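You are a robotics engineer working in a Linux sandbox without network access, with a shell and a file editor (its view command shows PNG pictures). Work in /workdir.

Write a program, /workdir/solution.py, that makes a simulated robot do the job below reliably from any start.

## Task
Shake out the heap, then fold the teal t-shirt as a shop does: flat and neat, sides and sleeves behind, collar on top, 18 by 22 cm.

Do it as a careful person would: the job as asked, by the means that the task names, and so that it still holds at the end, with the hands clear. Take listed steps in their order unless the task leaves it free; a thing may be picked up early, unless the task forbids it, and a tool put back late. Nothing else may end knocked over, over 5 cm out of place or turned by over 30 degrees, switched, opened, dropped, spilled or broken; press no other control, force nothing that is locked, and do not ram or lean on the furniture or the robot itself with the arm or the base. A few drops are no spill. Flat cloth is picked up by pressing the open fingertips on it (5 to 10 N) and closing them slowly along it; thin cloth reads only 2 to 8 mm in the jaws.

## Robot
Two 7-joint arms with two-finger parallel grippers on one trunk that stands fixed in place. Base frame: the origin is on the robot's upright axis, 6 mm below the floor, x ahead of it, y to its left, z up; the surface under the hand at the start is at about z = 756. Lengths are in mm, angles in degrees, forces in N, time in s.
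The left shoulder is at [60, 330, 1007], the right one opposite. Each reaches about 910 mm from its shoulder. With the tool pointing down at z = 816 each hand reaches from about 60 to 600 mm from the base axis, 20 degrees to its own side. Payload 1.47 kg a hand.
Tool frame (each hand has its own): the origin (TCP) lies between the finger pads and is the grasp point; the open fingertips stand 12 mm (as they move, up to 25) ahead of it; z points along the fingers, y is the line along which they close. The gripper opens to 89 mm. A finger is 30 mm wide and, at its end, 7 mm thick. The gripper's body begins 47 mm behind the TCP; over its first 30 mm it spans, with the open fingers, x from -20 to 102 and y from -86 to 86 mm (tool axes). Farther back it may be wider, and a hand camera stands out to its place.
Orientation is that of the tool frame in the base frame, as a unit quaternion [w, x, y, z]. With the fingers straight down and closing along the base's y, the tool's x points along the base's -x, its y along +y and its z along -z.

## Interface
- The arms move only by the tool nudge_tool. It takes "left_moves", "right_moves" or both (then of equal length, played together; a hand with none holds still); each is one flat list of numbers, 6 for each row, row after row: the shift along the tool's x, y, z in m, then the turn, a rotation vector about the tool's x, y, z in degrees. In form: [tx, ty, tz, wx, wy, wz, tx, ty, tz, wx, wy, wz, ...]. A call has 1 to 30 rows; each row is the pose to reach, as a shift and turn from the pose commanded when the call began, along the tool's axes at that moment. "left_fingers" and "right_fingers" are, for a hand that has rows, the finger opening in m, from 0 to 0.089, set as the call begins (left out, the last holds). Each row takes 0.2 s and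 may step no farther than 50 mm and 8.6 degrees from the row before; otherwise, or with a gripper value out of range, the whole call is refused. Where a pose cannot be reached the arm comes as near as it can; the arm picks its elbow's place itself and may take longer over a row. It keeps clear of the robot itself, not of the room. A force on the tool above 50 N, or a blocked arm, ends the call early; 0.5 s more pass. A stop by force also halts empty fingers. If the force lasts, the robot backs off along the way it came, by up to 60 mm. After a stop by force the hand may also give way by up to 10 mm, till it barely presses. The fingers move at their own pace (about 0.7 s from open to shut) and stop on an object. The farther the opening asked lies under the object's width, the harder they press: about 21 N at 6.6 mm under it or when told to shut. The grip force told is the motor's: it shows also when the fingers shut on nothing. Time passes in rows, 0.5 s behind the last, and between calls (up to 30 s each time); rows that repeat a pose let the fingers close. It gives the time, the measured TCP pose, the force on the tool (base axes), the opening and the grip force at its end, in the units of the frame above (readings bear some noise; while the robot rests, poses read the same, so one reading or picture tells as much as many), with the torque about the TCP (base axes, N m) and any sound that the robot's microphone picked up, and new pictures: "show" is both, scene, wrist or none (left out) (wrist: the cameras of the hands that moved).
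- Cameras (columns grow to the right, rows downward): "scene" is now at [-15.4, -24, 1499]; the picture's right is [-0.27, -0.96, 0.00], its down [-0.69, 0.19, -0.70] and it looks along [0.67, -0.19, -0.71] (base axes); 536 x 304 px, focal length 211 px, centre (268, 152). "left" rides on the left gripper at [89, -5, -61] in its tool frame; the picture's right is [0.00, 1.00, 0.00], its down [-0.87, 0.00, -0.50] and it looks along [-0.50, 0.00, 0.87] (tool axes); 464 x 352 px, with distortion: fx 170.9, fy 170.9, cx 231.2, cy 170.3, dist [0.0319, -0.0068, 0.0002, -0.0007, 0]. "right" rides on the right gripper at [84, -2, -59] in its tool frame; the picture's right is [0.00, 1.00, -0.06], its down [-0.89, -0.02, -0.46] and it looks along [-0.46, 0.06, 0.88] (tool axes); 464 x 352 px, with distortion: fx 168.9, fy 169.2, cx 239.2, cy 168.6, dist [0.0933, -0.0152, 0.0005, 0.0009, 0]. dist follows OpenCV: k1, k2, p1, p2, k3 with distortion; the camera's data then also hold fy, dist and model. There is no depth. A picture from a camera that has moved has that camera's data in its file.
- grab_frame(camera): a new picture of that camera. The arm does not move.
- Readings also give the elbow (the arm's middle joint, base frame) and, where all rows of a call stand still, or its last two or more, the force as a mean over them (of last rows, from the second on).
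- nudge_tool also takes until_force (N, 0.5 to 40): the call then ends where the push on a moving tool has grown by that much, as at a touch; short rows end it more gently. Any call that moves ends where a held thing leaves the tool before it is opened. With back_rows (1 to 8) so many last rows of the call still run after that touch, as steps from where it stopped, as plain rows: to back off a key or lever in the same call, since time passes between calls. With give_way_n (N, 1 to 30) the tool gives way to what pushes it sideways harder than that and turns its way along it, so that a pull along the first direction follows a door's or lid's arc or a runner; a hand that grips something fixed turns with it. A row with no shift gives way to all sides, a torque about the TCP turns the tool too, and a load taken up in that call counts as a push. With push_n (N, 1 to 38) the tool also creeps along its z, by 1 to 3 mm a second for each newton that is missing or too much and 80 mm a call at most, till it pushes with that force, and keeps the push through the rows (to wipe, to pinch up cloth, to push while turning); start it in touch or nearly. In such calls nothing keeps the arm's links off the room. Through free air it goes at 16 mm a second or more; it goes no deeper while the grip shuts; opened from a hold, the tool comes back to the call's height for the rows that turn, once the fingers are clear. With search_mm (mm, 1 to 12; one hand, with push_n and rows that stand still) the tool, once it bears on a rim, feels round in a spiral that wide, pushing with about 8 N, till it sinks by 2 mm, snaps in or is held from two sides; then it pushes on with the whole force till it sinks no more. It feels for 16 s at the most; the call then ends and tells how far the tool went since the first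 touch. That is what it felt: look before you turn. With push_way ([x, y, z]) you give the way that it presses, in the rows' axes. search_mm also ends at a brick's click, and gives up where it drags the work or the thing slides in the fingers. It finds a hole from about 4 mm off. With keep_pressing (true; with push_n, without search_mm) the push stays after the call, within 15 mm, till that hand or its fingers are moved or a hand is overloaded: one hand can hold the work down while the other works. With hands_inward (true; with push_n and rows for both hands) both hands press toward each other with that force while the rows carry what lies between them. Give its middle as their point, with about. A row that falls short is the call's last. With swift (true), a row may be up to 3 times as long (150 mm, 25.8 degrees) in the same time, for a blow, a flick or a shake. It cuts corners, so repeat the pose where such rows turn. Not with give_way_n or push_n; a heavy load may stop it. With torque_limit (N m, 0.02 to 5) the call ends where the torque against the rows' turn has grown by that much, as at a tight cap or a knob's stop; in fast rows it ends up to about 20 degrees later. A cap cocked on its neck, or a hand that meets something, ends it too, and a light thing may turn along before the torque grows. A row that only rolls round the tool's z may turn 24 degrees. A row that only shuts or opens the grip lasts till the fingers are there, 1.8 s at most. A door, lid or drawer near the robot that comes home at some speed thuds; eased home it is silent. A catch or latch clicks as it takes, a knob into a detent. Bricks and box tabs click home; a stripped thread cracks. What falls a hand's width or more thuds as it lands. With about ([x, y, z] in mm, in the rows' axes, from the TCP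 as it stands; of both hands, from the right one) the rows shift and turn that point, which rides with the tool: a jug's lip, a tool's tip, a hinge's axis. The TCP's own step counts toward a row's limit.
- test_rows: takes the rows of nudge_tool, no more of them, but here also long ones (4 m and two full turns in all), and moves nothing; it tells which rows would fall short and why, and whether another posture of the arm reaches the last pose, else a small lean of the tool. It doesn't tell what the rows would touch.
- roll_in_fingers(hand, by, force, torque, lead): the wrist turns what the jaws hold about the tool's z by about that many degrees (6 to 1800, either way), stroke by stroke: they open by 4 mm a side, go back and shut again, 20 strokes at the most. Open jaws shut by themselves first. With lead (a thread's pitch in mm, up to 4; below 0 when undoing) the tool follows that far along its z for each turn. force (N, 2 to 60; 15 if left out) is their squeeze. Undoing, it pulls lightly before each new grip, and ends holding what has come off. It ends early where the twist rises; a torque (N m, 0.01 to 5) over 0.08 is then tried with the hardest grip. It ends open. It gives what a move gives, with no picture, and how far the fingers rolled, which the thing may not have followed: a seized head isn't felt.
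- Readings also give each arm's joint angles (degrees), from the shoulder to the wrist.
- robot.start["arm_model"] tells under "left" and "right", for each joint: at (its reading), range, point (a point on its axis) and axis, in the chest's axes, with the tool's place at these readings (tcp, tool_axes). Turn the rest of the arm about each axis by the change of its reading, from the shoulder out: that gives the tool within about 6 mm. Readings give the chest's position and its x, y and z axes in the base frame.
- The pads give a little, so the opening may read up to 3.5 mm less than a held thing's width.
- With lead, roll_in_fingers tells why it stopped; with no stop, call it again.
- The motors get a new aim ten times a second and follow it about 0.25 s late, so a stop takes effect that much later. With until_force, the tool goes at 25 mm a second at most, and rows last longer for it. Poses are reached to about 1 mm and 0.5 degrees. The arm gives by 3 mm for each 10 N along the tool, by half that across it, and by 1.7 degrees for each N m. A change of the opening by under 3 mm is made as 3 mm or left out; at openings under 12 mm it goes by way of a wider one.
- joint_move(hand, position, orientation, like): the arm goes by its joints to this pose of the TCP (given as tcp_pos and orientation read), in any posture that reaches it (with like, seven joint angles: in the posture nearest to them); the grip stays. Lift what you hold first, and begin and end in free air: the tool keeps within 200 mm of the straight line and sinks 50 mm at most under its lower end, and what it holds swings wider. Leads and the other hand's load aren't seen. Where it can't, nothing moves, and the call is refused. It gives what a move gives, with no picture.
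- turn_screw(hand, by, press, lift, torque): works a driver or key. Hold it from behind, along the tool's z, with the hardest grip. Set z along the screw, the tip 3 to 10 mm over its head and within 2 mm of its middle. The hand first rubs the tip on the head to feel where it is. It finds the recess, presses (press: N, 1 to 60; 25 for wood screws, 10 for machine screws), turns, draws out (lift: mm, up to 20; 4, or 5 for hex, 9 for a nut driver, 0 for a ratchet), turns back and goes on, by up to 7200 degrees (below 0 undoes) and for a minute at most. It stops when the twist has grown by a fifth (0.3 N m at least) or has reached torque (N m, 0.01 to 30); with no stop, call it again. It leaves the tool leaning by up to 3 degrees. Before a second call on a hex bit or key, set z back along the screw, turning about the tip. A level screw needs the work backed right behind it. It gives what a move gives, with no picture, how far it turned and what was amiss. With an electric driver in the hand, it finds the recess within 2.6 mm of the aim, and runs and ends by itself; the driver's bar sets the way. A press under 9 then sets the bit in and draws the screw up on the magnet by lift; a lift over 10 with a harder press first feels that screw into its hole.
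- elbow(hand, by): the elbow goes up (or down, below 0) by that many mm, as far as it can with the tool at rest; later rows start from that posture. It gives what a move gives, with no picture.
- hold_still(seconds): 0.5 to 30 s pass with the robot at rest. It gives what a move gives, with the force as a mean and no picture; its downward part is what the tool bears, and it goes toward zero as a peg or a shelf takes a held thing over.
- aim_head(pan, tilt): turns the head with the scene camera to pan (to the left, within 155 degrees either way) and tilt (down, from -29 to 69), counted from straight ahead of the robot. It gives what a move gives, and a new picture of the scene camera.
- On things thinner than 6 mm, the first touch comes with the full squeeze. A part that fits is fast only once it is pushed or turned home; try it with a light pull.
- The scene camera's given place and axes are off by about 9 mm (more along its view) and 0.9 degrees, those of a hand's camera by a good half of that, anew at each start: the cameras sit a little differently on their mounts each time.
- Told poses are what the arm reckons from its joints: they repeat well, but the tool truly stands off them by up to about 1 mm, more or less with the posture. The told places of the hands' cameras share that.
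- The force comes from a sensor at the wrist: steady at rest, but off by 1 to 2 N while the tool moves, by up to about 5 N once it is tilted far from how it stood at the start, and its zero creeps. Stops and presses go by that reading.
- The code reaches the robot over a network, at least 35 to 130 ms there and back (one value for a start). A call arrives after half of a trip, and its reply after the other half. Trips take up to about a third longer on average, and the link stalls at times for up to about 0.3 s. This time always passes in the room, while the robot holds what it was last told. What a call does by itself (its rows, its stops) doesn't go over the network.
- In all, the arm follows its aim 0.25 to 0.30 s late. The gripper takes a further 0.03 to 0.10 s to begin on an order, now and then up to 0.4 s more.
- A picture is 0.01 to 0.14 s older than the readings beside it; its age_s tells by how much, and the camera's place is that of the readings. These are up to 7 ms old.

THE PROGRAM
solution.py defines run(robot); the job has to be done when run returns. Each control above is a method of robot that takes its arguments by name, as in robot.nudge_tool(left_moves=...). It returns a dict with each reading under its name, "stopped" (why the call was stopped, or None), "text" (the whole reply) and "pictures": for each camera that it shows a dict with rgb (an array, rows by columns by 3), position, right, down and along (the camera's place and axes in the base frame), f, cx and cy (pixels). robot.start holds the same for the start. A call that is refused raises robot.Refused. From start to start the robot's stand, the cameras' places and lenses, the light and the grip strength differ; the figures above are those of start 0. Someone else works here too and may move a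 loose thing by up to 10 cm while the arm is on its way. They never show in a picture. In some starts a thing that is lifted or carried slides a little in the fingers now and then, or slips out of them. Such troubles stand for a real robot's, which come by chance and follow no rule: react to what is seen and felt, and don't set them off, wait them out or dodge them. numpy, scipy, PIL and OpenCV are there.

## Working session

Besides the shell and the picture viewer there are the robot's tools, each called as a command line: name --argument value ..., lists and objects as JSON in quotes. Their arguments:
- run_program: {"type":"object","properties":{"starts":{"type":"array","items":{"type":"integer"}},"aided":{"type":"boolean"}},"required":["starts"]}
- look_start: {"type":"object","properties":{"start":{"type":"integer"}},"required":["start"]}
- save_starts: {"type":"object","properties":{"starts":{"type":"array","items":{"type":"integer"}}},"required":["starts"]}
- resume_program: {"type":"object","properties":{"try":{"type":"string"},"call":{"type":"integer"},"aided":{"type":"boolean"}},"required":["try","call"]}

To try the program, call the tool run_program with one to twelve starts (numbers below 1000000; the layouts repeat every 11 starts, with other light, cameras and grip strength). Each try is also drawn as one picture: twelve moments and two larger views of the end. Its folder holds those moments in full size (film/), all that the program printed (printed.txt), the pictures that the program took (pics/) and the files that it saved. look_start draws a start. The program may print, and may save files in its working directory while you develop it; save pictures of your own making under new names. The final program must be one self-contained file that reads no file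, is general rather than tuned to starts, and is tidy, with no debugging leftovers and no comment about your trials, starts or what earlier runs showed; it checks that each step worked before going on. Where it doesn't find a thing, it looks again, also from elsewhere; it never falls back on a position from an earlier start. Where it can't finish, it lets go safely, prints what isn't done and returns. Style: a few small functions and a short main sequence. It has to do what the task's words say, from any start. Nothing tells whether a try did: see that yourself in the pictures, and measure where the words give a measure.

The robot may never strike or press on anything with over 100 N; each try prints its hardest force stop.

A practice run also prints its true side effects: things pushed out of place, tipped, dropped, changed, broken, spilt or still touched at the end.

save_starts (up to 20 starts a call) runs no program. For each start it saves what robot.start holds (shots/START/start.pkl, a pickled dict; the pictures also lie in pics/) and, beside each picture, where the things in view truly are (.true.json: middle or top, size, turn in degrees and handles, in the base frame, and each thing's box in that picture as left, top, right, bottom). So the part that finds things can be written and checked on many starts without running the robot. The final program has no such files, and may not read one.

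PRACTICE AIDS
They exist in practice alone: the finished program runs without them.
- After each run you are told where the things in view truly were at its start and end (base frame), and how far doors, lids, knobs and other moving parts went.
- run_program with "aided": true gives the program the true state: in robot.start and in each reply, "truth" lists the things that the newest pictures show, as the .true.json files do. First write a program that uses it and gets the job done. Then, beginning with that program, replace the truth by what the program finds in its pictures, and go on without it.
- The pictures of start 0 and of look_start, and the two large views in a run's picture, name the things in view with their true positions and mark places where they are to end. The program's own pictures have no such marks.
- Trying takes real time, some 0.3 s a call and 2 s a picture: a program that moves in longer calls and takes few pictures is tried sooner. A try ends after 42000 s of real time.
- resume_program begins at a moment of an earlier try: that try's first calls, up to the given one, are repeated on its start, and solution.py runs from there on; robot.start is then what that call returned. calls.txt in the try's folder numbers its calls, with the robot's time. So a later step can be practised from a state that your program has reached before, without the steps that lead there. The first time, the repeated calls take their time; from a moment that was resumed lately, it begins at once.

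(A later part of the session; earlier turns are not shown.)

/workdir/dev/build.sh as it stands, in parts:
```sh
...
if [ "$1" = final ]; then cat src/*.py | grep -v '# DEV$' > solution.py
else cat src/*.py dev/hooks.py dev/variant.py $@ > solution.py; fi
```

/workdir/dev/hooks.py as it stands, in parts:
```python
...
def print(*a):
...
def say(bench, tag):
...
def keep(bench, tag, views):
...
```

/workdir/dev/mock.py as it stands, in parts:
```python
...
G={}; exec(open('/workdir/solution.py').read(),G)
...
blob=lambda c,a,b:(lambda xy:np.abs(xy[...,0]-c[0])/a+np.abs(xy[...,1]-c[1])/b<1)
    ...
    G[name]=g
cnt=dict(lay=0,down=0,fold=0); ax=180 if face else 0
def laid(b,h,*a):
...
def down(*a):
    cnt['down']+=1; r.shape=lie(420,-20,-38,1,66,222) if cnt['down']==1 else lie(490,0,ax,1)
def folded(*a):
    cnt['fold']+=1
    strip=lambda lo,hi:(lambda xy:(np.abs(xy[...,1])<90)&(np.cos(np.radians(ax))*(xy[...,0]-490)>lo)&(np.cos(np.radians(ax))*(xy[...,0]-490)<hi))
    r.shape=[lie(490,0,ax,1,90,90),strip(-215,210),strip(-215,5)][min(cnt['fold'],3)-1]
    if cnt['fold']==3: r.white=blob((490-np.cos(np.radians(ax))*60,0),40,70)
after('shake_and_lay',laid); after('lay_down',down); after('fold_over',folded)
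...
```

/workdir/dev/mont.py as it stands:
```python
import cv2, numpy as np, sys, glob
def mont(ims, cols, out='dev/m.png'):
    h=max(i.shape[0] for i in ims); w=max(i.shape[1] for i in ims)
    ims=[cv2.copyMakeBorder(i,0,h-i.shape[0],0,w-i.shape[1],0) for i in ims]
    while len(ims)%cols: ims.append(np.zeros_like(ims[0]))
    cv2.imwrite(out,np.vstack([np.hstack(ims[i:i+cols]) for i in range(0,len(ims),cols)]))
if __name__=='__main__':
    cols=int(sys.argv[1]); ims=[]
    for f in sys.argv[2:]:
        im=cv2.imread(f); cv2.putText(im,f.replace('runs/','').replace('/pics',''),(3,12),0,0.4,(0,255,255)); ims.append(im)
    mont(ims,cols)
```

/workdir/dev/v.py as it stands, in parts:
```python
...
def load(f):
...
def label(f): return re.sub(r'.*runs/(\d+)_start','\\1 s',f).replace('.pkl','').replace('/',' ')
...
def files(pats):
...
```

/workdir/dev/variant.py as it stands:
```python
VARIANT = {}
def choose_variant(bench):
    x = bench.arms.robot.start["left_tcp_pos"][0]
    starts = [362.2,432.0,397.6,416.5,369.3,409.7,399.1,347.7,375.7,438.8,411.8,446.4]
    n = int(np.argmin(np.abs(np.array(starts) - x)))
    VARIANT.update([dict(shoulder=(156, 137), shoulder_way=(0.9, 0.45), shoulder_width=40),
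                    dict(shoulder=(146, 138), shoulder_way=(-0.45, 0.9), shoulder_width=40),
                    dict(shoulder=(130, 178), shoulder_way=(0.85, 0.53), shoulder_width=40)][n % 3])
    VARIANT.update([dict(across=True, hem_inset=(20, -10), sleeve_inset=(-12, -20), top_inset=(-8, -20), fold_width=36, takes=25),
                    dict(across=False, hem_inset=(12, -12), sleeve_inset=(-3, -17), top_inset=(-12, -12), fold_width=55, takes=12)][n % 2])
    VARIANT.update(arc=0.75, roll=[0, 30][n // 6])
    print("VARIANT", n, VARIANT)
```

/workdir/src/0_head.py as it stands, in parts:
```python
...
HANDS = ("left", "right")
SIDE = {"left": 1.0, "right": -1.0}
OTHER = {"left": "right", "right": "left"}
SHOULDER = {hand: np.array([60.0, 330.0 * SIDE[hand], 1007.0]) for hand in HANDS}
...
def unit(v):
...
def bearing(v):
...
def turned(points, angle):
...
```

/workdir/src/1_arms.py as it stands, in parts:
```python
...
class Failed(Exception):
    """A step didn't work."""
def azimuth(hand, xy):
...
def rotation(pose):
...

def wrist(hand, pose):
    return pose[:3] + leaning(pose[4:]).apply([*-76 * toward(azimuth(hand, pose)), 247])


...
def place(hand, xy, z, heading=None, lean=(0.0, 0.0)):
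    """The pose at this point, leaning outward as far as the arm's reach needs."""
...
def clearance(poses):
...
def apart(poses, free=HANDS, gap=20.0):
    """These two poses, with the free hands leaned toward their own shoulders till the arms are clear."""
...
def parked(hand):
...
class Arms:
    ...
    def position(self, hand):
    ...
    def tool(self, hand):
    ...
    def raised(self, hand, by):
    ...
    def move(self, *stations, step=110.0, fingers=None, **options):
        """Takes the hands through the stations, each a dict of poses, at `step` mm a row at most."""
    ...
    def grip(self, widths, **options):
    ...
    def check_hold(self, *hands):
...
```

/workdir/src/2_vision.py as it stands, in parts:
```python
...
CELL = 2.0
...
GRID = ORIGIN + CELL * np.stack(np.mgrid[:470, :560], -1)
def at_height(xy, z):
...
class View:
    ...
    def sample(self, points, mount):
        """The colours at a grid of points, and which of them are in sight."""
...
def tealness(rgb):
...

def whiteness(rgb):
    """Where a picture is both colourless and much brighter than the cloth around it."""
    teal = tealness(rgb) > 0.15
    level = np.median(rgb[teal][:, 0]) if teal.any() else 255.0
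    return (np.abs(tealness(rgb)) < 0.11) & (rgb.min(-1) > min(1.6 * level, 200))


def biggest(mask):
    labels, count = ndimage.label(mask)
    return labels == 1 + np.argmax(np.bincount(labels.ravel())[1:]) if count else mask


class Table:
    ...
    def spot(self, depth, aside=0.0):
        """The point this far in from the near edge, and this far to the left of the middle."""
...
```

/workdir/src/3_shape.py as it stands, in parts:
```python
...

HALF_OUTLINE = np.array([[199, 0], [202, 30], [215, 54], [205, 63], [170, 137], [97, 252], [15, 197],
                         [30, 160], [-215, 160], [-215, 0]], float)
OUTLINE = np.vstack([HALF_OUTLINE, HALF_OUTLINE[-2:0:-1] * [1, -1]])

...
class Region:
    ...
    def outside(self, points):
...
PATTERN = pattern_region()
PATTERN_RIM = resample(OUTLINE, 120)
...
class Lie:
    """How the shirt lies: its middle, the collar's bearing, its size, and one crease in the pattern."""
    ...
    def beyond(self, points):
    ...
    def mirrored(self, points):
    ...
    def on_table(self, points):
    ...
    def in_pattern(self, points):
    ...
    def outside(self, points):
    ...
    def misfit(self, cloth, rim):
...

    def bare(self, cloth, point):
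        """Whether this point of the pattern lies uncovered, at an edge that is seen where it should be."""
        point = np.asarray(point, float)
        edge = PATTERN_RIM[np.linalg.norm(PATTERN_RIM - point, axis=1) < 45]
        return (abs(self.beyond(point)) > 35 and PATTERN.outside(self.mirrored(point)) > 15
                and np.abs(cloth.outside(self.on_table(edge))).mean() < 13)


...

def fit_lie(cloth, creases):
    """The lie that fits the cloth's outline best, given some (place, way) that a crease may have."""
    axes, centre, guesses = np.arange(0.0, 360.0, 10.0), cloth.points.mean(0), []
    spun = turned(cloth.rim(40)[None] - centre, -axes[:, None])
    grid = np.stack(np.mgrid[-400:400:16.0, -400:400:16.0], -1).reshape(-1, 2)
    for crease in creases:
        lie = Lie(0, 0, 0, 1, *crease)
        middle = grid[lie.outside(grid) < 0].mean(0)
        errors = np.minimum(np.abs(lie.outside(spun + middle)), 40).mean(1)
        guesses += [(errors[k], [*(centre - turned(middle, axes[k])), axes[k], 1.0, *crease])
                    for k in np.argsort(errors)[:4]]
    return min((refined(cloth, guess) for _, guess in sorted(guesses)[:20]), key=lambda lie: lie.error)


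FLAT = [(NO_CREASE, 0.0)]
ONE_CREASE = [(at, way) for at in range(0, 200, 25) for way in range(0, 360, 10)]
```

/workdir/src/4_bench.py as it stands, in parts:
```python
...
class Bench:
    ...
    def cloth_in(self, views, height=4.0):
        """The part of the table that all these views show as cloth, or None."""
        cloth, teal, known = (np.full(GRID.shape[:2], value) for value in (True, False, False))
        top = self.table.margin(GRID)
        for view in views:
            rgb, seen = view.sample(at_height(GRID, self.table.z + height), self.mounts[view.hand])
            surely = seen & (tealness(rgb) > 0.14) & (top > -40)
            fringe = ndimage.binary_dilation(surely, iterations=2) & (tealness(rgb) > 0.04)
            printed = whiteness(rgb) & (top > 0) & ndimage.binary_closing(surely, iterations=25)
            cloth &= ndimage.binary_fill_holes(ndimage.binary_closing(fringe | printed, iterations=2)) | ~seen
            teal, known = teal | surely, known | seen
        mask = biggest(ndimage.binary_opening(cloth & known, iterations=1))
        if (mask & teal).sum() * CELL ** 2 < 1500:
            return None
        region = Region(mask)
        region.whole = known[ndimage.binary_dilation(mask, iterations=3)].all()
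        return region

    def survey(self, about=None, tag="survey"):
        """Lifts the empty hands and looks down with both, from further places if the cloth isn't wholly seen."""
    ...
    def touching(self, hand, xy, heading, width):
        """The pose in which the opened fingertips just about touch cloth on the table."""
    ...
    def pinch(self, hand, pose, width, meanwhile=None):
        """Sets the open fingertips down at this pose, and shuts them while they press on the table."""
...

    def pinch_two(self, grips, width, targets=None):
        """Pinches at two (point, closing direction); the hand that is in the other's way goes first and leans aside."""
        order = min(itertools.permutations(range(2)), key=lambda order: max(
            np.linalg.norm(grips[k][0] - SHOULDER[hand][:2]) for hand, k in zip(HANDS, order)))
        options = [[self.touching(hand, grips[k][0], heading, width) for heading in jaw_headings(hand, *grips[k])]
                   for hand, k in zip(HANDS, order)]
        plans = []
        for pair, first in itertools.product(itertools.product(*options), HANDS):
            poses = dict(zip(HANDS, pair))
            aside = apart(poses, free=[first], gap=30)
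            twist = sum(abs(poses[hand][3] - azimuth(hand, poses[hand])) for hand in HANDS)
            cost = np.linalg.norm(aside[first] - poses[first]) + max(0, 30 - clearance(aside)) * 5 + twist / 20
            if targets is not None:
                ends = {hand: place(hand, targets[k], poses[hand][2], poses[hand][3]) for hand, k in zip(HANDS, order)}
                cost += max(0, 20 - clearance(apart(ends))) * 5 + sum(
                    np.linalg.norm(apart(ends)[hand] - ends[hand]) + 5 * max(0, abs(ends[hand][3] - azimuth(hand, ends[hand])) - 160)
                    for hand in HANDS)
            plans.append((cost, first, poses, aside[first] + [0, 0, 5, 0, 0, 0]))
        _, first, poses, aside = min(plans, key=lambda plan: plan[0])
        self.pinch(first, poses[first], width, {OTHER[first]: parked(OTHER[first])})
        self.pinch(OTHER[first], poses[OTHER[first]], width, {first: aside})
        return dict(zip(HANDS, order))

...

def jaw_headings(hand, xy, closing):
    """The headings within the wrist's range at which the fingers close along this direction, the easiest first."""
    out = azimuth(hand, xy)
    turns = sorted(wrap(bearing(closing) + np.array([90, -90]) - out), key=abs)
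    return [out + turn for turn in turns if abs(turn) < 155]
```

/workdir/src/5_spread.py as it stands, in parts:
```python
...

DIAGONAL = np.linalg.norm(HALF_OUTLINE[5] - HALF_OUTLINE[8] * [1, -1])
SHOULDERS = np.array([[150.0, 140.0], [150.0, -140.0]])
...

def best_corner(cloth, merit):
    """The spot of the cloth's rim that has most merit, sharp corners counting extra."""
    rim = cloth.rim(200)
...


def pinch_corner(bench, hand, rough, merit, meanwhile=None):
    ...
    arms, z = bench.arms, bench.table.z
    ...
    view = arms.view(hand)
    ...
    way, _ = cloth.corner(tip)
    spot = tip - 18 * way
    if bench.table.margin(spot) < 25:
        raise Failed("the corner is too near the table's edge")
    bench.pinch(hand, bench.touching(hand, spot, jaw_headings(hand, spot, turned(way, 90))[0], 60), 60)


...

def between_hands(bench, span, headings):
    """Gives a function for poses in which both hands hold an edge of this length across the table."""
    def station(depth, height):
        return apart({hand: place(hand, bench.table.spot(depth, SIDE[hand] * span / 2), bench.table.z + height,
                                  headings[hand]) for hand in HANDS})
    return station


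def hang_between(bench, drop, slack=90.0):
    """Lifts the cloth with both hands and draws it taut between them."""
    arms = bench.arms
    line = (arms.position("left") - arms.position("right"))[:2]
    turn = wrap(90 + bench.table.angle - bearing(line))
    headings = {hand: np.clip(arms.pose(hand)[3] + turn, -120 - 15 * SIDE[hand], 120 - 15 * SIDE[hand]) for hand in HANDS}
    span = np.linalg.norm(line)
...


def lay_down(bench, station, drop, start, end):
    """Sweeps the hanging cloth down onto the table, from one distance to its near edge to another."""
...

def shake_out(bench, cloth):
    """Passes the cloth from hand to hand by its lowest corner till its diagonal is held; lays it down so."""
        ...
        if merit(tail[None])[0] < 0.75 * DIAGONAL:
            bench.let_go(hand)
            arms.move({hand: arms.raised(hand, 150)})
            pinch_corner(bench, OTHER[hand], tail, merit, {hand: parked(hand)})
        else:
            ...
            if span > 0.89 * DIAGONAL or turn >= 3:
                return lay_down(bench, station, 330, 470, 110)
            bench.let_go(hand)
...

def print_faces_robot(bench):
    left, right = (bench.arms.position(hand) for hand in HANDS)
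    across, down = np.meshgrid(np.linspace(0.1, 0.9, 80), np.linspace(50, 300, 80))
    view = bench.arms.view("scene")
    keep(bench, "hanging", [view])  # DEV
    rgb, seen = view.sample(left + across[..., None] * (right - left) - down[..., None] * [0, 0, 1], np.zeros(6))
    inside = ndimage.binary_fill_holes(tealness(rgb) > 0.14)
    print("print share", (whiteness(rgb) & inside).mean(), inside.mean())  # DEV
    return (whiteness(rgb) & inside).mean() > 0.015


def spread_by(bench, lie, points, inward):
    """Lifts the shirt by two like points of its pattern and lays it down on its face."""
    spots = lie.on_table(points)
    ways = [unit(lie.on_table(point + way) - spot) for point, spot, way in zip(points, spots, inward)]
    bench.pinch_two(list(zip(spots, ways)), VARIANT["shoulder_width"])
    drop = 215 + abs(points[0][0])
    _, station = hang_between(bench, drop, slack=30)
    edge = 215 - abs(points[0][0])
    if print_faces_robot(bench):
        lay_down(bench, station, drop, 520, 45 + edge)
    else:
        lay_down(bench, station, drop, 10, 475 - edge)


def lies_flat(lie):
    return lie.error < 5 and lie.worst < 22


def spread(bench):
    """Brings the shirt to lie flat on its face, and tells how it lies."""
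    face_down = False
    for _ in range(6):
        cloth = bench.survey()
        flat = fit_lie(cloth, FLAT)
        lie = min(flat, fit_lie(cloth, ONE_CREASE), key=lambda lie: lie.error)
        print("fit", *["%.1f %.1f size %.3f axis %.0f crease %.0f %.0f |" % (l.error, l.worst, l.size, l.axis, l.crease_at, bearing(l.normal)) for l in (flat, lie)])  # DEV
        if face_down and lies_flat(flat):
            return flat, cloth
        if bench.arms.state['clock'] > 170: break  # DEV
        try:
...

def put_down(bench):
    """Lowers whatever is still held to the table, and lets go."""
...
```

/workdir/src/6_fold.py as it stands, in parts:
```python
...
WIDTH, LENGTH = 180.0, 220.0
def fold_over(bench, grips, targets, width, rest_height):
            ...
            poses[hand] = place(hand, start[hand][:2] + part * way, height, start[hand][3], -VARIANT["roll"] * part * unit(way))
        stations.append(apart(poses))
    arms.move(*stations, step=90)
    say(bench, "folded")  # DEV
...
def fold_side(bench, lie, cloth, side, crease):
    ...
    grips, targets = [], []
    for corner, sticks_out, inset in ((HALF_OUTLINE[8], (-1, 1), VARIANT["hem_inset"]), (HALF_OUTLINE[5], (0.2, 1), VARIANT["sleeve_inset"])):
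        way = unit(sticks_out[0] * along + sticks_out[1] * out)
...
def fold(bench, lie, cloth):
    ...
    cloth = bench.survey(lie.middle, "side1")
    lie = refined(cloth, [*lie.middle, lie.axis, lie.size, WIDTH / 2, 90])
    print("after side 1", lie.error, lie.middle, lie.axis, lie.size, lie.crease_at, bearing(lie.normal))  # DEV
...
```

View /workdir/dev/m.png

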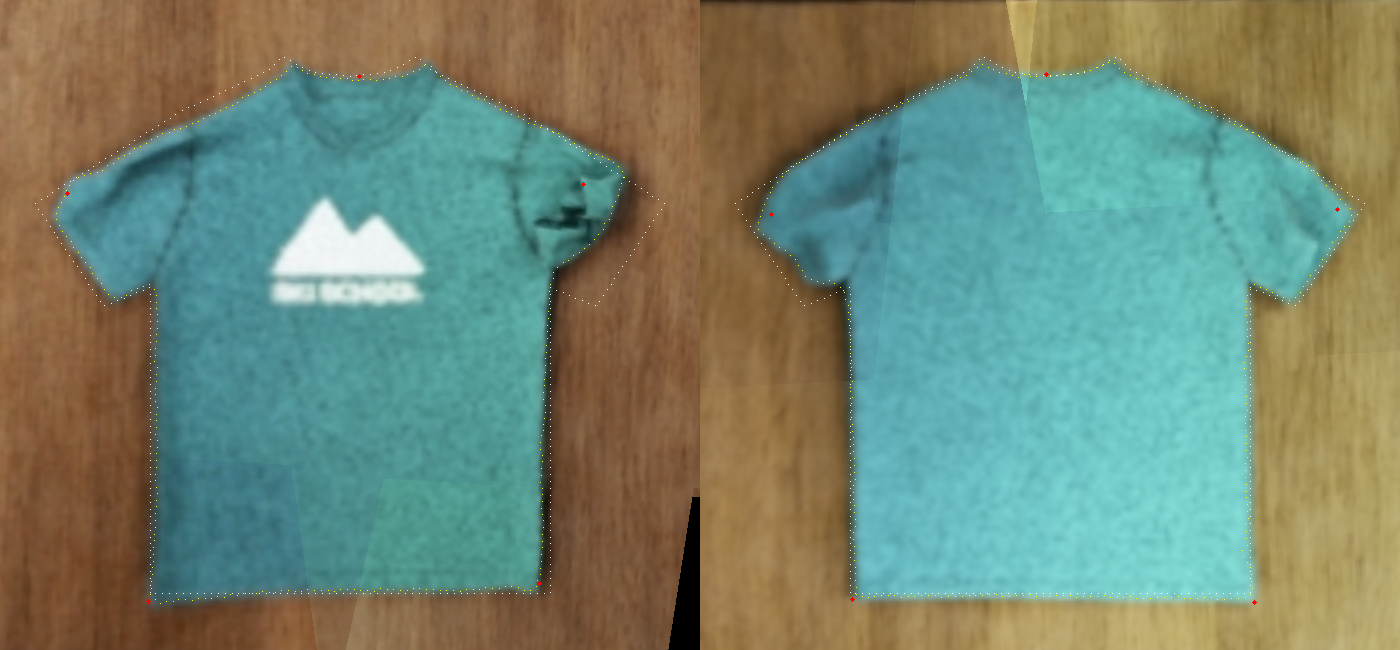

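```bash
cd /workdir && python3 - <<'EOF'
def sub(f,a,b,n=1):
    s=open(f).read(); assert s.count(a)>=1,(f,a); open(f,'w').write(s.replace(a,b,n))
def between(f,a,b,new):
    s=open(f).read(); i=s.index(a); j=s.index(b,i) if b else len(s); open(f,'w').write(s[:i]+new+s[j:])
# ---- vision
between('src/2_vision.py','def whiteness','def biggest','''def bright_patches(rgb):
    """Where a picture is much brighter than the teal cloth in it, in every colour."""
    teal = tealness(rgb) > 0.15
    if not teal.any():
        return teal
    return (tealness(rgb) < 0.1) & (rgb > np.minimum(np.median(rgb[teal], axis=0) * [1.6, 1.05, 1.05], 215)).all(-1)


''')
sub('src/4_bench.py',"printed = whiteness(rgb) & (top > 0) & ndimage.binary_closing(surely, iterations=25)","printed = bright_patches(rgb) & seen & (top > 0) & ndimage.binary_closing(surely, iterations=25)")
sub('src/4_bench.py',"cloth, teal, known = (np.full(GRID.shape[:2], value) for value in (True, False, False))","cloth, teal, white, known = (np.full(GRID.shape[:2], value) for value in (True, False, False, False))")
sub('src/4_bench.py',"teal, known = teal | surely, known | seen","teal, white, known = teal | surely, white | printed, known | seen")
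sub('src/4_bench.py',"        return region\n","        region.print_area = (white & (region.field < -6)).sum() * CELL ** 2\n        return region\n")
# ---- shape
between('src/3_shape.py','HALF_OUTLINE =','OUTLINE = np.vstack','''HALF_OUTLINE = np.array([[201, 0], [204, 30], [214, 53], [204, 63], [168, 137], [95, 249], [15, 197],
                         [30, 160], [-218, 160], [-218, 0]], float)
SLEEVE_TIP, HEM_CORNER = HALF_OUTLINE[[5, 8]]
''')
between('src/3_shape.py','    def bare(','def fit_lie','''    def locate(self, cloth, point):
        """Where this point of the pattern lies, going by the edge beside it; None if it's covered or astray."""
        edge = self.on_table(PATTERN_RIM[np.linalg.norm(PATTERN_RIM - point, axis=1) < 50])
        fit = optimize.least_squares(lambda shift: np.r_[cloth.outside(edge + shift), 0.3 * shift], [1.0, 1.0])
        bare = abs(self.beyond(point)) > 25 and PATTERN.outside(self.mirrored(point)) > 15
        print("  locate", point, bare, fit.x.round(), np.abs(fit.fun[:-2]).mean().round(1))  # DEV
        if bare and np.linalg.norm(fit.x) < 35 and np.abs(fit.fun[:-2]).mean() < 6:
            return self.on_table(point) + fit.x
        return None


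def near_sleeve(points):
    return (np.abs(points[:, 1]) > 135) & (points[:, 0] > -45)


def refined(cloth, guess, sleeves=1.0):
    """The lie near this guess that fits the cloth's outline best, with this weight on the sleeves."""
    rim = cloth.rim(120)
    weights = np.where(near_sleeve(np.vstack([Lie(*guess).in_pattern(rim), PATTERN_RIM])), sleeves, 1.0)
    bounds = np.array([[-np.inf] * 6, [np.inf] * 6])
    bounds[:, 3] = 0.9, 1.1
    fit = optimize.least_squares(lambda p: np.r_[weights * Lie(*p).misfit(cloth, rim), 300 * (p[3] - 1)], guess,
                                 bounds=bounds, loss="soft_l1", f_scale=3, max_nfev=20, x_scale=[5, 5, 1, 0.02, 5, 1])
    lie = Lie(*fit.x)
    lie.values, lie.error, lie.worst = fit.x, np.abs(fit.fun).sum() / len(rim), np.abs(fit.fun[:-1]).max()
    return lie


''')
# ---- arms
sub('src/1_arms.py','def wrist(hand, pose):','''def lowest(pose, width):
    """How far the hand reaches below its grasp point in this pose."""
    corners = [(x, y * side, z) for side in (1, -1) for x, y, z in (
        (15, width / 2 + 7, 24), (-15, width / 2 + 7, 24), (20, 55 + width / 3, -47), (-20, 55 + width / 3, -47), (105, 25, -47))]
    return -rotation(pose).apply(corners)[:, 2].min()


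def wrist(hand, pose):''')
# ---- bench
between('src/4_bench.py','    def pinch_two(','def jaw_headings','''    def pinch_two(self, grips, width, targets=()):
        """Pinches at two (point, closing direction); the hand that is in the other's way goes first and leans aside."""
        plans = []
        for order in itertools.permutations(range(2)):
            options = [[self.touching(hand, grips[k][0], heading, width) for heading in jaw_headings(hand, *grips[k])]
                       for hand, k in zip(HANDS, order)]
            for pair in itertools.product(*options):
                poses = dict(zip(HANDS, pair))
                cost = awkwardness(poses)
                if len(targets):
                    cost += awkwardness(apart({hand: place(hand, targets[k], poses[hand][2], poses[hand][3])
                                               for hand, k in zip(HANDS, order)}), gap=20)
                for first in HANDS:
                    aside = apart(poses, free=[first], gap=30)
                    plans.append((cost + awkwardness(aside, gap=30), first, order, poses, aside[first]))
        _, first, order, poses, aside = min(plans, key=lambda plan: plan[0])
        print("plan", round(_), first, order, aside.round())  # DEV
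        aside[2] = max(aside[2], self.table.z + lowest(aside, 0) + 3)
        self.pinch(first, poses[first], width, {OTHER[first]: parked(OTHER[first])})
        self.pinch(OTHER[first], poses[OTHER[first]], width, {first: aside})
        return dict(zip(HANDS, order))

    def let_go(self, *hands, width=40.0):
        """Opens the hands and draws them back along their fingers."""
        arms = self.arms
        arms.grip(dict.fromkeys(hands, width))
        arms.move({hand: arms.pose(hand) - np.r_[arms.tool(hand).apply([0, 0, 45]), 0, 0, 0] for hand in hands})


def awkwardness(poses, gap=-np.inf):
    """A cost for two poses: leaning hands, twisted wrists, long reaches, and arms nearer each other than the gap."""
    cost = 10 * max(0, gap - clearance(poses))
    for hand, pose in poses.items():
        twist = abs(pose[3] - azimuth(hand, pose))
        reach = np.linalg.norm(pose[:2] - SHOULDER[hand][:2])
        cost += np.linalg.norm(pose[4:]) + twist / 20 + 10 * max(0, twist - 160) + reach / 20
    return cost


''')
# ---- spread
between('src/5_spread.py','DIAGONAL =','def best_corner','''MIRROR = np.array([1.0, -1.0])
DIAGONAL = np.linalg.norm(SLEEVE_TIP - HEM_CORNER * MIRROR)


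''')
sub('src/5_spread.py',"spot = tip - 18 * way","spot = tip - 15 * way")
sub('src/5_spread.py',"turned(way, 90))[0], 60), 60)","turned(way, 90))[0], 50), 50)")
between('src/5_spread.py','def between_hands','def hang_between','''def between_hands(bench, span, headings):
    """Gives a function for poses in which both hands hold an edge of this length across the table."""
    def station(depth, height, lean_back=0.0, lean_in=0.0):
        poses = {}
        for hand in HANDS:
            xy = bench.table.spot(depth, SIDE[hand] * span / 2)
            lean = turned(np.array([lean_back, -SIDE[hand] * lean_in]), bench.table.angle)
            poses[hand] = place(hand, xy, bench.table.z + height, headings[hand], lean)
            poses[hand][2] = max(poses[hand][2], bench.table.z + lowest(poses[hand], 40) + 8)
        return apart(poses)
    return station


''')
between('src/5_spread.py','def lay_down','def shake_out','''def lay_down(bench, station, drop, start, end, *lean):
    """Sweeps the hanging cloth down onto the table, from one distance to its near edge to another."""
    bench.arms.move(station(start, drop + 45), station(end - np.sign(end - start) * 30, 70, *lean), station(end, 0, *lean), step=90)
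    say(bench, "down")  # DEV
    bench.arms.check_hold(*HANDS)
    bench.let_go(*HANDS)


''')
sub('src/5_spread.py',"lay_down(bench, station, 330, 470, 110)","lay_down(bench, station, 330, 470, 110, 25, 30)")
sub('src/5_spread.py',"""            bench.let_go(hand)
            arms.move({hand: arms.raised(hand, 150)})
""","""            bench.let_go(hand)
            arms.move({hand: arms.raised(hand, 110)})
""")
between('src/5_spread.py','def print_faces_robot','def put_down','''def print_faces_robot(bench):
    left, right = (bench.arms.position(hand) for hand in HANDS)
    across, down = np.meshgrid(np.linspace(-0.25, 1.25, 120), np.linspace(30, 380, 100))
    view = bench.arms.view("scene")
    keep(bench, "hanging", [view])  # DEV
    rgb, _ = view.sample(left + across[..., None] * (right - left) - down[..., None] * [0, 0, 1], np.zeros(6))
    inside = ndimage.binary_erosion(ndimage.binary_fill_holes(tealness(rgb) > 0.14), iterations=2)
    print("print share", (bright_patches(rgb) & inside).mean(), inside.mean())  # DEV
    return (bright_patches(rgb) & inside).mean() > 0.008


def spread_by(bench, lie, spots, points, closings):
    """Lifts the shirt by two points of its edge and lays it down on its face."""
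    ways = [unit(lie.on_table(point + way) - lie.on_table(point)) for point, way in zip(points, closings)]
    bench.pinch_two(list(zip(spots, ways)), 40)
    heights = (OUTLINE - points[0]) @ turned(unit(points[1] - points[0]), 90)
    edge, drop = sorted([heights.max(), -heights.min()])
    _, station = hang_between(bench, drop, slack=30)
    if print_faces_robot(bench):
        turns_over = spots[0][0] + spots[1][0] > 2 * lie.middle[0]
        lay_down(bench, station, drop, min(drop + edge + 110, 560), 45 + edge, 50 if turns_over or edge < 30 else 0)
    else:
        lay_down(bench, station, drop, 10, 45 + drop)


def holds():
    """Pairs of points by which the shirt hangs open, with the directions in which the fingers close there."""
    side = np.array([[SLEEVE_TIP - (3, 15), HEM_CORNER + (18, -11)], [(0.2, 1), (0, 1)]])
    shoulders = np.array([[(130, 176), (130, -176)], [(0.85, 0.53), (0.85, -0.53)]])
    hem = np.array([[HEM_CORNER + (11, -18), (HEM_CORNER + (11, -18)) * MIRROR], [(1, 0), (1, 0)]])
    if VARIANT["hold"] == "side":  # DEV
        return [side, side * MIRROR, shoulders, hem]  # DEV
    return [shoulders, side, side * MIRROR, hem]


def sleeve_fault(lie, cloth):
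    return cloth.outside(lie.on_table(PATTERN_RIM[near_sleeve(PATTERN_RIM)])).max()


def spread(bench):
    """Brings the shirt to lie flat on its face, and tells how it lies."""
    allowed = 25
    for _ in range(9):
        cloth = bench.survey()
        flat = refined(cloth, fit_lie(cloth, FLAT).values, sleeves=0)
        lie = fit_lie(cloth, ONE_CREASE)
        print("fit", *["%.1f %.1f size %.3f axis %.0f crease %.0f %.0f |" % (l.error, l.worst, l.size, l.axis, l.crease_at, bearing(l.normal)) for l in (flat, lie)], "print", cloth.print_area, "sleeve", round(sleeve_fault(flat, cloth)))  # DEV
        if flat.error < 3.5 and flat.worst < 16:
            if cloth.print_area < 800 and sleeve_fault(flat, cloth) < allowed:
                return flat, cloth
            lie, allowed = flat, allowed + 25
        if bench.arms.state['clock'] > 150: break  # DEV
        try:
            for points, closings in holds() if lie.error < 10 else []:
                spots = [lie.locate(cloth, point) for point in points]
                if all(spot is not None for spot in spots):
                    spread_by(bench, lie, spots, points, closings)
                    break
            else:
                shake_out(bench, cloth)
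        except Failed as trouble:
            print("Trying again:", trouble)
            put_down(bench)
    raise Failed("the shirt could not be spread flat")


''')
sub('src/6_fold.py',"(HALF_OUTLINE[8], (-1, 1)","(HEM_CORNER, (-1, 1)")
sub('src/6_fold.py',"(HALF_OUTLINE[5], (0.2, 1)","(SLEEVE_TIP, (0.2, 1)")
sub('src/6_fold.py',"lie.size, WIDTH / 2, 90])","lie.size, WIDTH / 2, 90], sleeves=0)")
sub('src/6_fold.py',"""        stations.append(apart(poses))
""","""            poses[hand][2] = max(height, z + lowest(poses[hand], 35) + 3 + part * rest_height)
        stations.append(apart(poses))
""")
between('dev/variant.py','    VARIANT.update([dict(shoulder','    print("VAR','''    VARIANT.update(hold=["side", "shoulders"][n % 2])
    VARIANT.update([dict(across=True, hem_inset=(18, -10), sleeve_inset=(-3, -14), top_inset=(-8, -20), fold_width=36, takes=25),
                    dict(across=False, hem_inset=(10, -10), sleeve_inset=(-3, -15), top_inset=(-12, -12), fold_width=50, takes=12)][n // 2 % 2])
    VARIANT.update(arc=0.75, roll=[50, 0, 30][n // 4])
''')
# mock: lay results
sub('dev/mock.py',"cnt=dict(lay=0,down=0,fold=0); ax=180 if face else 0","cnt=dict(lay=0,down=0,fold=0); ax=(180 if face else 0) if start%2 else (106 if face else -106); tw=G['toward'](ax); tn=G['toward'](ax+90)")
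sub('dev/mock.py',"lambda xy:(np.abs(xy[...,1])<90)&(np.cos(np.radians(ax))*(xy[...,0]-490)>lo)&(np.cos(np.radians(ax))*(xy[...,0]-490)<hi))","lambda xy:(np.abs((xy-[510,0])@tn)<90)&((xy-[510,0])@tw>lo)&((xy-[510,0])@tw<hi))")
sub('dev/mock.py',"lie(490,0,ax,1)","lie(510,0,ax,1)"); sub('dev/mock.py',"lie(490,0,ax,1,90,90)","lie(510,0,ax,1,90,90)")
sub('dev/mock.py',"blob((490-np.cos(np.radians(ax))*60,0),40,70)","blob(np.array([510,0])-tw*90,50,50)")
EOF
cat > /tmp/t.py <<'EOF'
import sys; sys.path.insert(0,'/workdir/dev')
from v import *
import types
for f in files(['006_start*/k*hanging.pkl']):
    b=load(f); left,right=(np.array(b.state[h+'_tcp_pos']) for h in HANDS)
    across, down = np.meshgrid(np.linspace(-0.25, 1.25, 120), np.linspace(30, 380, 100))
    rgb,_=b.views[0].sample(left + across[..., None] * (right - left) - down[..., None] * [0, 0, 1], np.zeros(6))
    inside = ndimage.binary_erosion(ndimage.binary_fill_holes(tealness(rgb) > 0.14), iterations=2)
    print(label(f),round((bright_patches(rgb)&inside).mean(),4),end='; ')
print()
for f in files(['006_start[5689]/k*survey.pkl']):
    b=load(f); cloth=b.cloth_in(b.views); flat=refined(cloth, fit_lie(cloth, FLAT).values, sleeves=0); lie=fit_lie(cloth,ONE_CREASE)
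    if flat.error<3.5 and flat.worst<16: lie=flat
    print(label(f),'print',cloth.print_area,'flat %.1f %.0f sz %.3f sl %.0f'%(flat.error,flat.worst,flat.size,sleeve_fault(flat,cloth)),'one %.1f'%lie.error,[[int(lie.locate(cloth,p) is not None) for p in h[0]] for h in holds()])
EOF
python3 /tmp/t.py
```

```text
006 s5 k06_hanging 0.043; 006 s5 k08_hanging 0.0411; 006 s5 k10_hanging 0.0; 006 s5 k12_hanging 0.0; 006 s5 k14_hanging 0.0; 006 s6 k06_hanging 0.0345; 006 s8 k06_hanging 0.035; 006 s8 k08_hanging 0.0; 006 s8 k10_hanging 0.0354; 006 s9 k06_hanging 0.0435; 006 s9 k08_hanging 0.0; 006 s9 k10_hanging 0.0449; 006 s9 k12_hanging 0.0398; 006 s9 k14_hanging 0.0412; 
006 s5 k01_survey print 0.0 flat 95.6 224 sz 0.900 sl 157 one 72.6 [[0, 0], [0, 0], [0, 0], [0, 0]]
006 s5 k05_survey print 2572.0 flat 40.8 117 sz 0.900 sl 99 one 4.8 [[1, 1], [1, 0], [0, 0], [0, 0]]
006 s5 k07_survey print 6880.0 flat 1.7 11 sz 0.965 sl 34 one 1.7 [[1, 1], [1, 1], [1, 1], [1, 1]]
006 s5 k09_survey print 6952.0 flat 1.3 8 sz 0.974 sl 33 one 1.3 [[1, 1], [1, 1], [1, 1], [1, 1]]
006 s5 k11_survey print 6956.0 flat 5.0 20 sz 0.925 sl 35 one 8.2 [[0, 1], [1, 1], [1, 1], [1, 1]]
006 s5 k13_survey print 0.0 flat 2.1 9 sz 0.920 sl 26 one 2.1 [[1, 1], [1, 1], [1, 1], [1, 1]]
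006 s5 k15_survey print 0.0 flat 2.6 11 sz 0.923 sl 37 one 2.6 [[1, 1], [1, 1], [1, 1], [1, 1]]
006 s6 k01_survey print 0.0 flat 89.2 215 sz 0.900 sl 204 one 73.6 [[0, 0], [0, 0], [0, 0], [0, 0]]
006 s6 k05_survey print 6712.0 flat 36.2 100 sz 0.900 sl 99 one 4.8 [[1, 1], [1, 0], [0, 0], [0, 0]]
006 s6 k07_survey print 0.0 flat 7.9 30 sz 0.900 sl 32 one 8.9 [[1, 0], [1, 1], [0, 1], [1, 1]]
006 s6 k13_survey print 0.0 flat 73.6 187 sz 0.900 sl 192 one 13.7 [[0, 0], [0, 1], [1, 0], [1, 0]]
006 s6 k17_survey print 960.0 flat 36.3 101 sz 0.900 sl 133 one 3.4 [[1, 0], [1, 0], [0, 0], [0, 0]]
006 s6 k21_survey print 0.0 flat 55.1 152 sz 0.900 sl 46 one 4.4 [[0, 0], [1, 0], [1, 0], [0, 0]]
006 s6 k22_survey print 0.0 flat 55.4 152 sz 0.900 sl 40 one 4.5 [[0, 0], [1, 0], [1, 0], [0, 0]]
006 s8 k01_survey print 0.0 flat 90.3 230 sz 0.900 sl 217 one 73.5 [[0, 0], [0, 0], [0, 0], [0, 0]]
006 s8 k05_survey print 5540.0 flat 29.6 89 sz 0.919 sl 129 one 3.8 [[1, 0], [1, 0], [0, 0], [0, 0]]
006 s8 k07_survey print 0.0 flat 20.2 63 sz 0.900 sl 27 one 4.6 [[0, 0], [0, 1], [0, 1], [1, 1]]
006 s8 k09_survey print 0.0 flat 1.8 9 sz 0.978 sl 49 one 1.8 [[0, 1], [0, 1], [0, 1], [1, 1]]
006 s8 k11_survey print 0.0 flat 0.9 5 sz 0.985 sl 18 one 0.9 [[1, 1], [1, 1], [1, 1], [1, 1]]
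006 s9 k01_survey print 0.0 flat 62.2 245 sz 0.900 sl 234 one 71.3 [[0, 0], [0, 0], [0, 0], [0, 0]]
006 s9 k05_survey print 6952.0 flat 37.8 84 sz 0.900 sl 35 one 4.8 [[1, 1], [1, 0], [0, 0], [0, 0]]
006 s9 k07_survey print 0.0 flat 10.8 43 sz 0.900 sl 31 one 6.3 [[0, 0], [1, 1], [1, 1], [1, 1]]
006 s9 k09_survey print 0.0 flat 2.3 9 sz 0.975 sl 52 one 2.3 [[1, 0], [1, 1], [0, 1], [1, 1]]
006 s9 k11_survey print 0.0 flat 1.8 9 sz 0.977 sl 56 one 1.8 [[1, 1], [1, 1], [0, 1], [1, 1]]
006 s9 k13_survey print 0.0 flat 1.6 8 sz 0.972 sl 48 one 1.6 [[1, 1], [0, 1], [0, 1], [1, 1]]
006 s9 k15_survey print 0.0 flat 1.7 9 sz 0.975 sl 53 one 1.7 [[1, 1], [0, 1], [0, 1], [1, 1]]
```

```bash
cd /workdir && cat > /tmp/t2.py <<'EOF'
import sys; sys.path.insert(0,'/workdir/dev')
from v import *
for f in files(['006_start*/k*hanging.pkl']):
    b=load(f); left,right=(np.array(b.state[h+'_tcp_pos']) for h in HANDS)
    across, down = np.meshgrid(np.linspace(-0.25, 1.25, 120), np.linspace(30, 380, 100))
    rgb,_=b.views[0].sample(left + across[..., None] * (right - left) - down[..., None] * [0, 0, 1], np.zeros(6))
    teal=tealness(rgb)>0.14
    inside = ndimage.binary_erosion(ndimage.binary_fill_holes(teal), iterations=2)
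    hole=inside&~teal
    print(label(f),teal.mean().round(2),inside.mean().round(2),hole.mean().round(3),np.median(rgb[teal],0).round(),np.median(rgb[hole],0).round() if hole.any() else '', bright_patches(rgb).mean().round(3))
for f in files(['006_start[5689]/k05_survey.pkl']):
    b=load(f); cloth=b.cloth_in(b.views)
    for v in b.views:
        rgb,seen=v.sample(at_height(GRID,b.table.z+4),b.mounts[v.hand]); teal=(tealness(rgb)>0.14)&seen; hole=(cloth.field<-6)&~teal&seen
        print(label(f),np.median(rgb[teal],0).round(),np.median(rgb[hole],0).round(),hole.sum()*4,(bright_patches(rgb)&hole).sum()*4, np.median(rgb[(cloth.field>20)&(cloth.field<60)&seen],0).round())
EOF
python3 /tmp/t2.py
```

```text
006 s5 k06_hanging 0.53 0.51 0.046 [19. 44. 44.] [127. 129. 120.] 0.334
006 s5 k08_hanging 0.53 0.52 0.044 [19. 43. 43.] [125. 127. 119.] 0.339
006 s5 k10_hanging 0.51 0.44 0.0 [19. 44. 43.]  0.356
006 s5 k12_hanging 0.6 0.54 0.001 [17. 39. 39.] [33. 46. 45.] 0.295
006 s5 k14_hanging 0.7 0.64 0.0 [21. 44. 44.]  0.21
006 s6 k06_hanging 0.73 0.71 0.044 [39. 90. 96.] [206. 228. 225.] 0.037
006 s8 k06_hanging 0.58 0.56 0.038 [18. 42. 46.] [114. 119. 116.] 0.336
006 s8 k08_hanging 0.69 0.63 0.001 [14. 36. 41.] [155. 196. 216.] 0.209
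006 s8 k10_hanging 0.51 0.49 0.042 [14. 33. 36.] [75. 79. 76.] 0.423
006 s9 k06_hanging 0.69 0.68 0.05 [37. 68. 74.] [171. 178. 169.] 0.108
006 s9 k08_hanging 0.7 0.63 0.0 [40. 74. 80.]  0.046
006 s9 k10_hanging 0.63 0.62 0.05 [34. 64. 70.] [176. 182. 172.] 0.146
006 s9 k12_hanging 0.59 0.58 0.046 [35. 65. 71.] [176. 182. 173.] 0.167
006 s9 k14_hanging 0.63 0.61 0.047 [35. 66. 71.] [171. 176. 168.] 0.155
006 s5 k05_survey [ 78. 140. 150.] [223. 238. 239.] 2132 1884 [133.  88.  55.]
006 s5 k05_survey [ 83. 158. 148.] [213. 238. 225.] 2836 2436 [143. 107.  74.]
006 s5 k05_survey [ 73. 132. 142.] [198. 216. 217.] 2744 2404 [135.  91.  58.]
006 s5 k05_survey [ 79. 147. 138.] [182. 217. 205.] 172 124 [139. 103.  71.]
006 s6 k05_survey [ 79. 147. 145.] [227. 232. 227.] 4956 4600 [161. 129.  67.]
006 s6 k05_survey [ 77. 146. 152.] [216. 231. 238.] 7064 6428 [154. 132.  79.]
006 s8 k05_survey [104. 194. 188.] [241. 253. 243.] 3400 3052 [167. 148.  88.]
006 s8 k05_survey [ 70. 132. 143.] [198. 201. 206.] 5592 5164 [127.  96.  59.]
006 s8 k05_survey [ 94. 179. 173.] [221. 237. 224.] 5576 5012 [156. 138.  81.]
006 s8 k05_survey [ 93. 163. 176.] [nan nan nan] 0 0 [156. 120.  76.]
006 s9 k05_survey [ 68. 135. 143.] [223. 232. 226.] 4648 4284 [132.  97.  67.]
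006 s9 k05_survey [ 69. 144. 152.] [219. 230. 230.] 7516 6952 [141. 103.  75.]
numpy/_core/fromnumeric.py:3860: RuntimeWarning: Mean of empty slice.
  return _methods._mean(a, axis=axis, dtype=dtype,
numpy/_core/_methods.py:136: RuntimeWarning: invalid value encountered in divide
  ret = um.true_divide(
```

```bash
cd /workdir && cat > dev/ed.py <<'EOF'
def sub(f,a,b,n=1):
    f='/workdir/'+f; s=open(f).read(); assert s.count(a)>=1,(f,a); open(f,'w').write(s.replace(a,b,n))
def between(f,a,b,new):
    f='/workdir/'+f; s=open(f).read(); i=s.index(a); j=s.index(b,i) if b else len(s); open(f,'w').write(s[:i]+new+s[j:])
EOF
PYTHONPATH=dev python3 - <<'EOF'
from ed import *
sub('src/5_spread.py',"np.linspace(30, 380, 100)","np.linspace(-60, 380, 120)")
sub('src/4_bench.py',"ndimage.binary_closing(surely, iterations=25)","ndimage.binary_closing(surely | ~seen, iterations=25)")
between('src/3_shape.py','    def locate(','def near_sleeve','''    def locate(self, cloth, point):
        """Where this point of the pattern lies, going by the edge beside it; None if it's covered or astray."""
        if abs(self.beyond(point)) < 25 or PATTERN.outside(self.mirrored(point)) < 12:
            return None
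        beside = np.linalg.norm(PATTERN_RIM - point, axis=1) < 50
        edge = self.on_table(PATTERN_RIM[beside & (self.beyond(PATTERN_RIM) * np.sign(self.beyond(point)) > 25)])
        fit = optimize.least_squares(lambda shift: np.r_[cloth.outside(edge + shift), 0.3 * shift], [1.0, 1.0])
        print("  locate", point, fit.x.round(), np.abs(fit.fun).mean().round(1))  # DEV
        if np.linalg.norm(fit.x) > 35 or np.abs(fit.fun).mean() > 7:
            return None
        return self.on_table(point) + fit.x


''')
sub('src/5_spread.py','def sleeve_fault','''def body_is_flat(lie, cloth):
    """Whether the outline is that of the pattern, sleeves aside, and in the pattern's proportions."""
    def slenderness(points):
        return np.sum(np.abs(points[:, 1]) < 120) / max(1, np.sum(np.abs(points[:, 0] + 110) < 45))

    print("  slender", round(slenderness(lie.in_pattern(cloth.points)) / slenderness(PATTERN.points), 3))  # DEV
    return (lie.error < 3.5 and lie.worst < 16
            and abs(slenderness(lie.in_pattern(cloth.points)) / slenderness(PATTERN.points) - 1) < 0.04)


def sleeve_fault''')
sub('src/5_spread.py',"if flat.error < 3.5 and flat.worst < 16:","if body_is_flat(flat, cloth):")
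EOF
sed -i 's/np.linspace(30, 380, 100)/np.linspace(-60, 380, 120)/; s/if flat.error<3.5 and flat.worst<16: lie=flat/sl=lambda p:np.sum(np.abs(p[:, 1]) < 120) \/ max(1, np.sum(np.abs(p[:, 0] + 110) < 45)); print(round(sl(flat.in_pattern(cloth.points))\/sl(PATTERN.points),3),end=" "); lie=flat if body_is_flat(flat,cloth) else lie/' /tmp/t.py; python3 /tmp/t.py | grep -v k01
```

```text
006 s5 k06_hanging 0.0341; 006 s5 k08_hanging 0.0333; 006 s5 k10_hanging 0.0313; 006 s5 k12_hanging 0.0; 006 s5 k14_hanging 0.0; 006 s6 k06_hanging 0.0283; 006 s8 k06_hanging 0.0278; 006 s8 k08_hanging 0.0; 006 s8 k10_hanging 0.0285; 006 s9 k06_hanging 0.0348; 006 s9 k08_hanging 0.0; 006 s9 k10_hanging 0.0357; 006 s9 k12_hanging 0.0324; 006 s9 k14_hanging 0.033; 
1.077 006 s5 k05_survey print 6940.0 flat 38.5 112 sz 0.900 sl 104 one 4.8 [[1, 1], [1, 0], [0, 0], [1, 0]]
1.017 006 s5 k07_survey print 6880.0 flat 1.7 11 sz 0.965 sl 34 one 1.7 [[1, 1], [1, 1], [1, 1], [1, 1]]
1.021 006 s5 k09_survey print 6952.0 flat 1.3 8 sz 0.974 sl 33 one 1.3 [[1, 1], [1, 1], [1, 1], [1, 1]]
0.935 006 s5 k11_survey print 6956.0 flat 5.0 20 sz 0.925 sl 35 one 8.2 [[0, 1], [1, 1], [1, 1], [1, 1]]
0.984 006 s5 k13_survey print 0.0 flat 2.1 9 sz 0.920 sl 26 one 2.1 [[1, 1], [1, 1], [1, 1], [1, 1]]
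0.958 006 s5 k15_survey print 0.0 flat 2.6 11 sz 0.923 sl 37 one 6.4 [[1, 0], [1, 1], [0, 1], [1, 1]]
1.205 006 s6 k05_survey print 6716.0 flat 36.2 100 sz 0.900 sl 99 one 4.8 [[1, 1], [1, 0], [0, 0], [0, 0]]
0.912 006 s6 k07_survey print 0.0 flat 8.0 30 sz 0.900 sl 27 one 9.0 [[1, 0], [1, 1], [0, 1], [1, 1]]
1.412 006 s6 k13_survey print 0.0 flat 73.6 187 sz 0.900 sl 192 one 13.7 [[0, 0], [0, 1], [1, 0], [1, 0]]
0.621 006 s6 k17_survey print 960.0 flat 36.3 101 sz 0.900 sl 133 one 3.4 [[1, 0], [1, 0], [0, 0], [0, 0]]
1.489 006 s6 k21_survey print 0.0 flat 55.1 152 sz 0.900 sl 46 one 4.4 [[1, 0], [1, 0], [1, 0], [0, 0]]
1.409 006 s6 k22_survey print 0.0 flat 55.4 152 sz 0.900 sl 40 one 4.5 [[0, 0], [1, 0], [1, 0], [0, 0]]
0.904 006 s8 k05_survey print 7084.0 flat 29.6 89 sz 0.919 sl 129 one 3.7 [[1, 0], [1, 0], [0, 0], [0, 0]]
0.795 006 s8 k07_survey print 0.0 flat 20.2 63 sz 0.900 sl 27 one 4.6 [[0, 0], [0, 1], [0, 1], [1, 1]]
1.019 006 s8 k09_survey print 0.0 flat 1.8 9 sz 0.978 sl 49 one 1.8 [[0, 1], [0, 1], [0, 1], [1, 1]]
1.019 006 s8 k11_survey print 0.0 flat 0.9 5 sz 0.985 sl 18 one 0.9 [[1, 1], [1, 1], [1, 1], [1, 1]]
0.801 006 s9 k05_survey print 7148.0 flat 37.7 85 sz 0.900 sl 37 one 4.9 [[1, 1], [1, 0], [0, 0], [0, 0]]
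0.877 006 s9 k07_survey print 0.0 flat 10.8 43 sz 0.900 sl 31 one 6.3 [[0, 0], [1, 1], [1, 1], [1, 1]]
1.034 006 s9 k09_survey print 0.0 flat 2.3 9 sz 0.975 sl 52 one 2.3 [[1, 0], [1, 1], [0, 1], [1, 1]]
1.032 006 s9 k11_survey print 0.0 flat 1.8 9 sz 0.977 sl 56 one 1.8 [[1, 1], [1, 1], [0, 1], [1, 1]]
1.02 006 s9 k13_survey print 0.0 flat 1.6 8 sz 0.972 sl 48 one 1.6 [[1, 1], [1, 1], [0, 1], [1, 1]]
1.029 006 s9 k15_survey print 0.0 flat 1.7 9 sz 0.975 sl 53 one 1.7 [[1, 1], [0, 1], [0, 1], [1, 1]]
```

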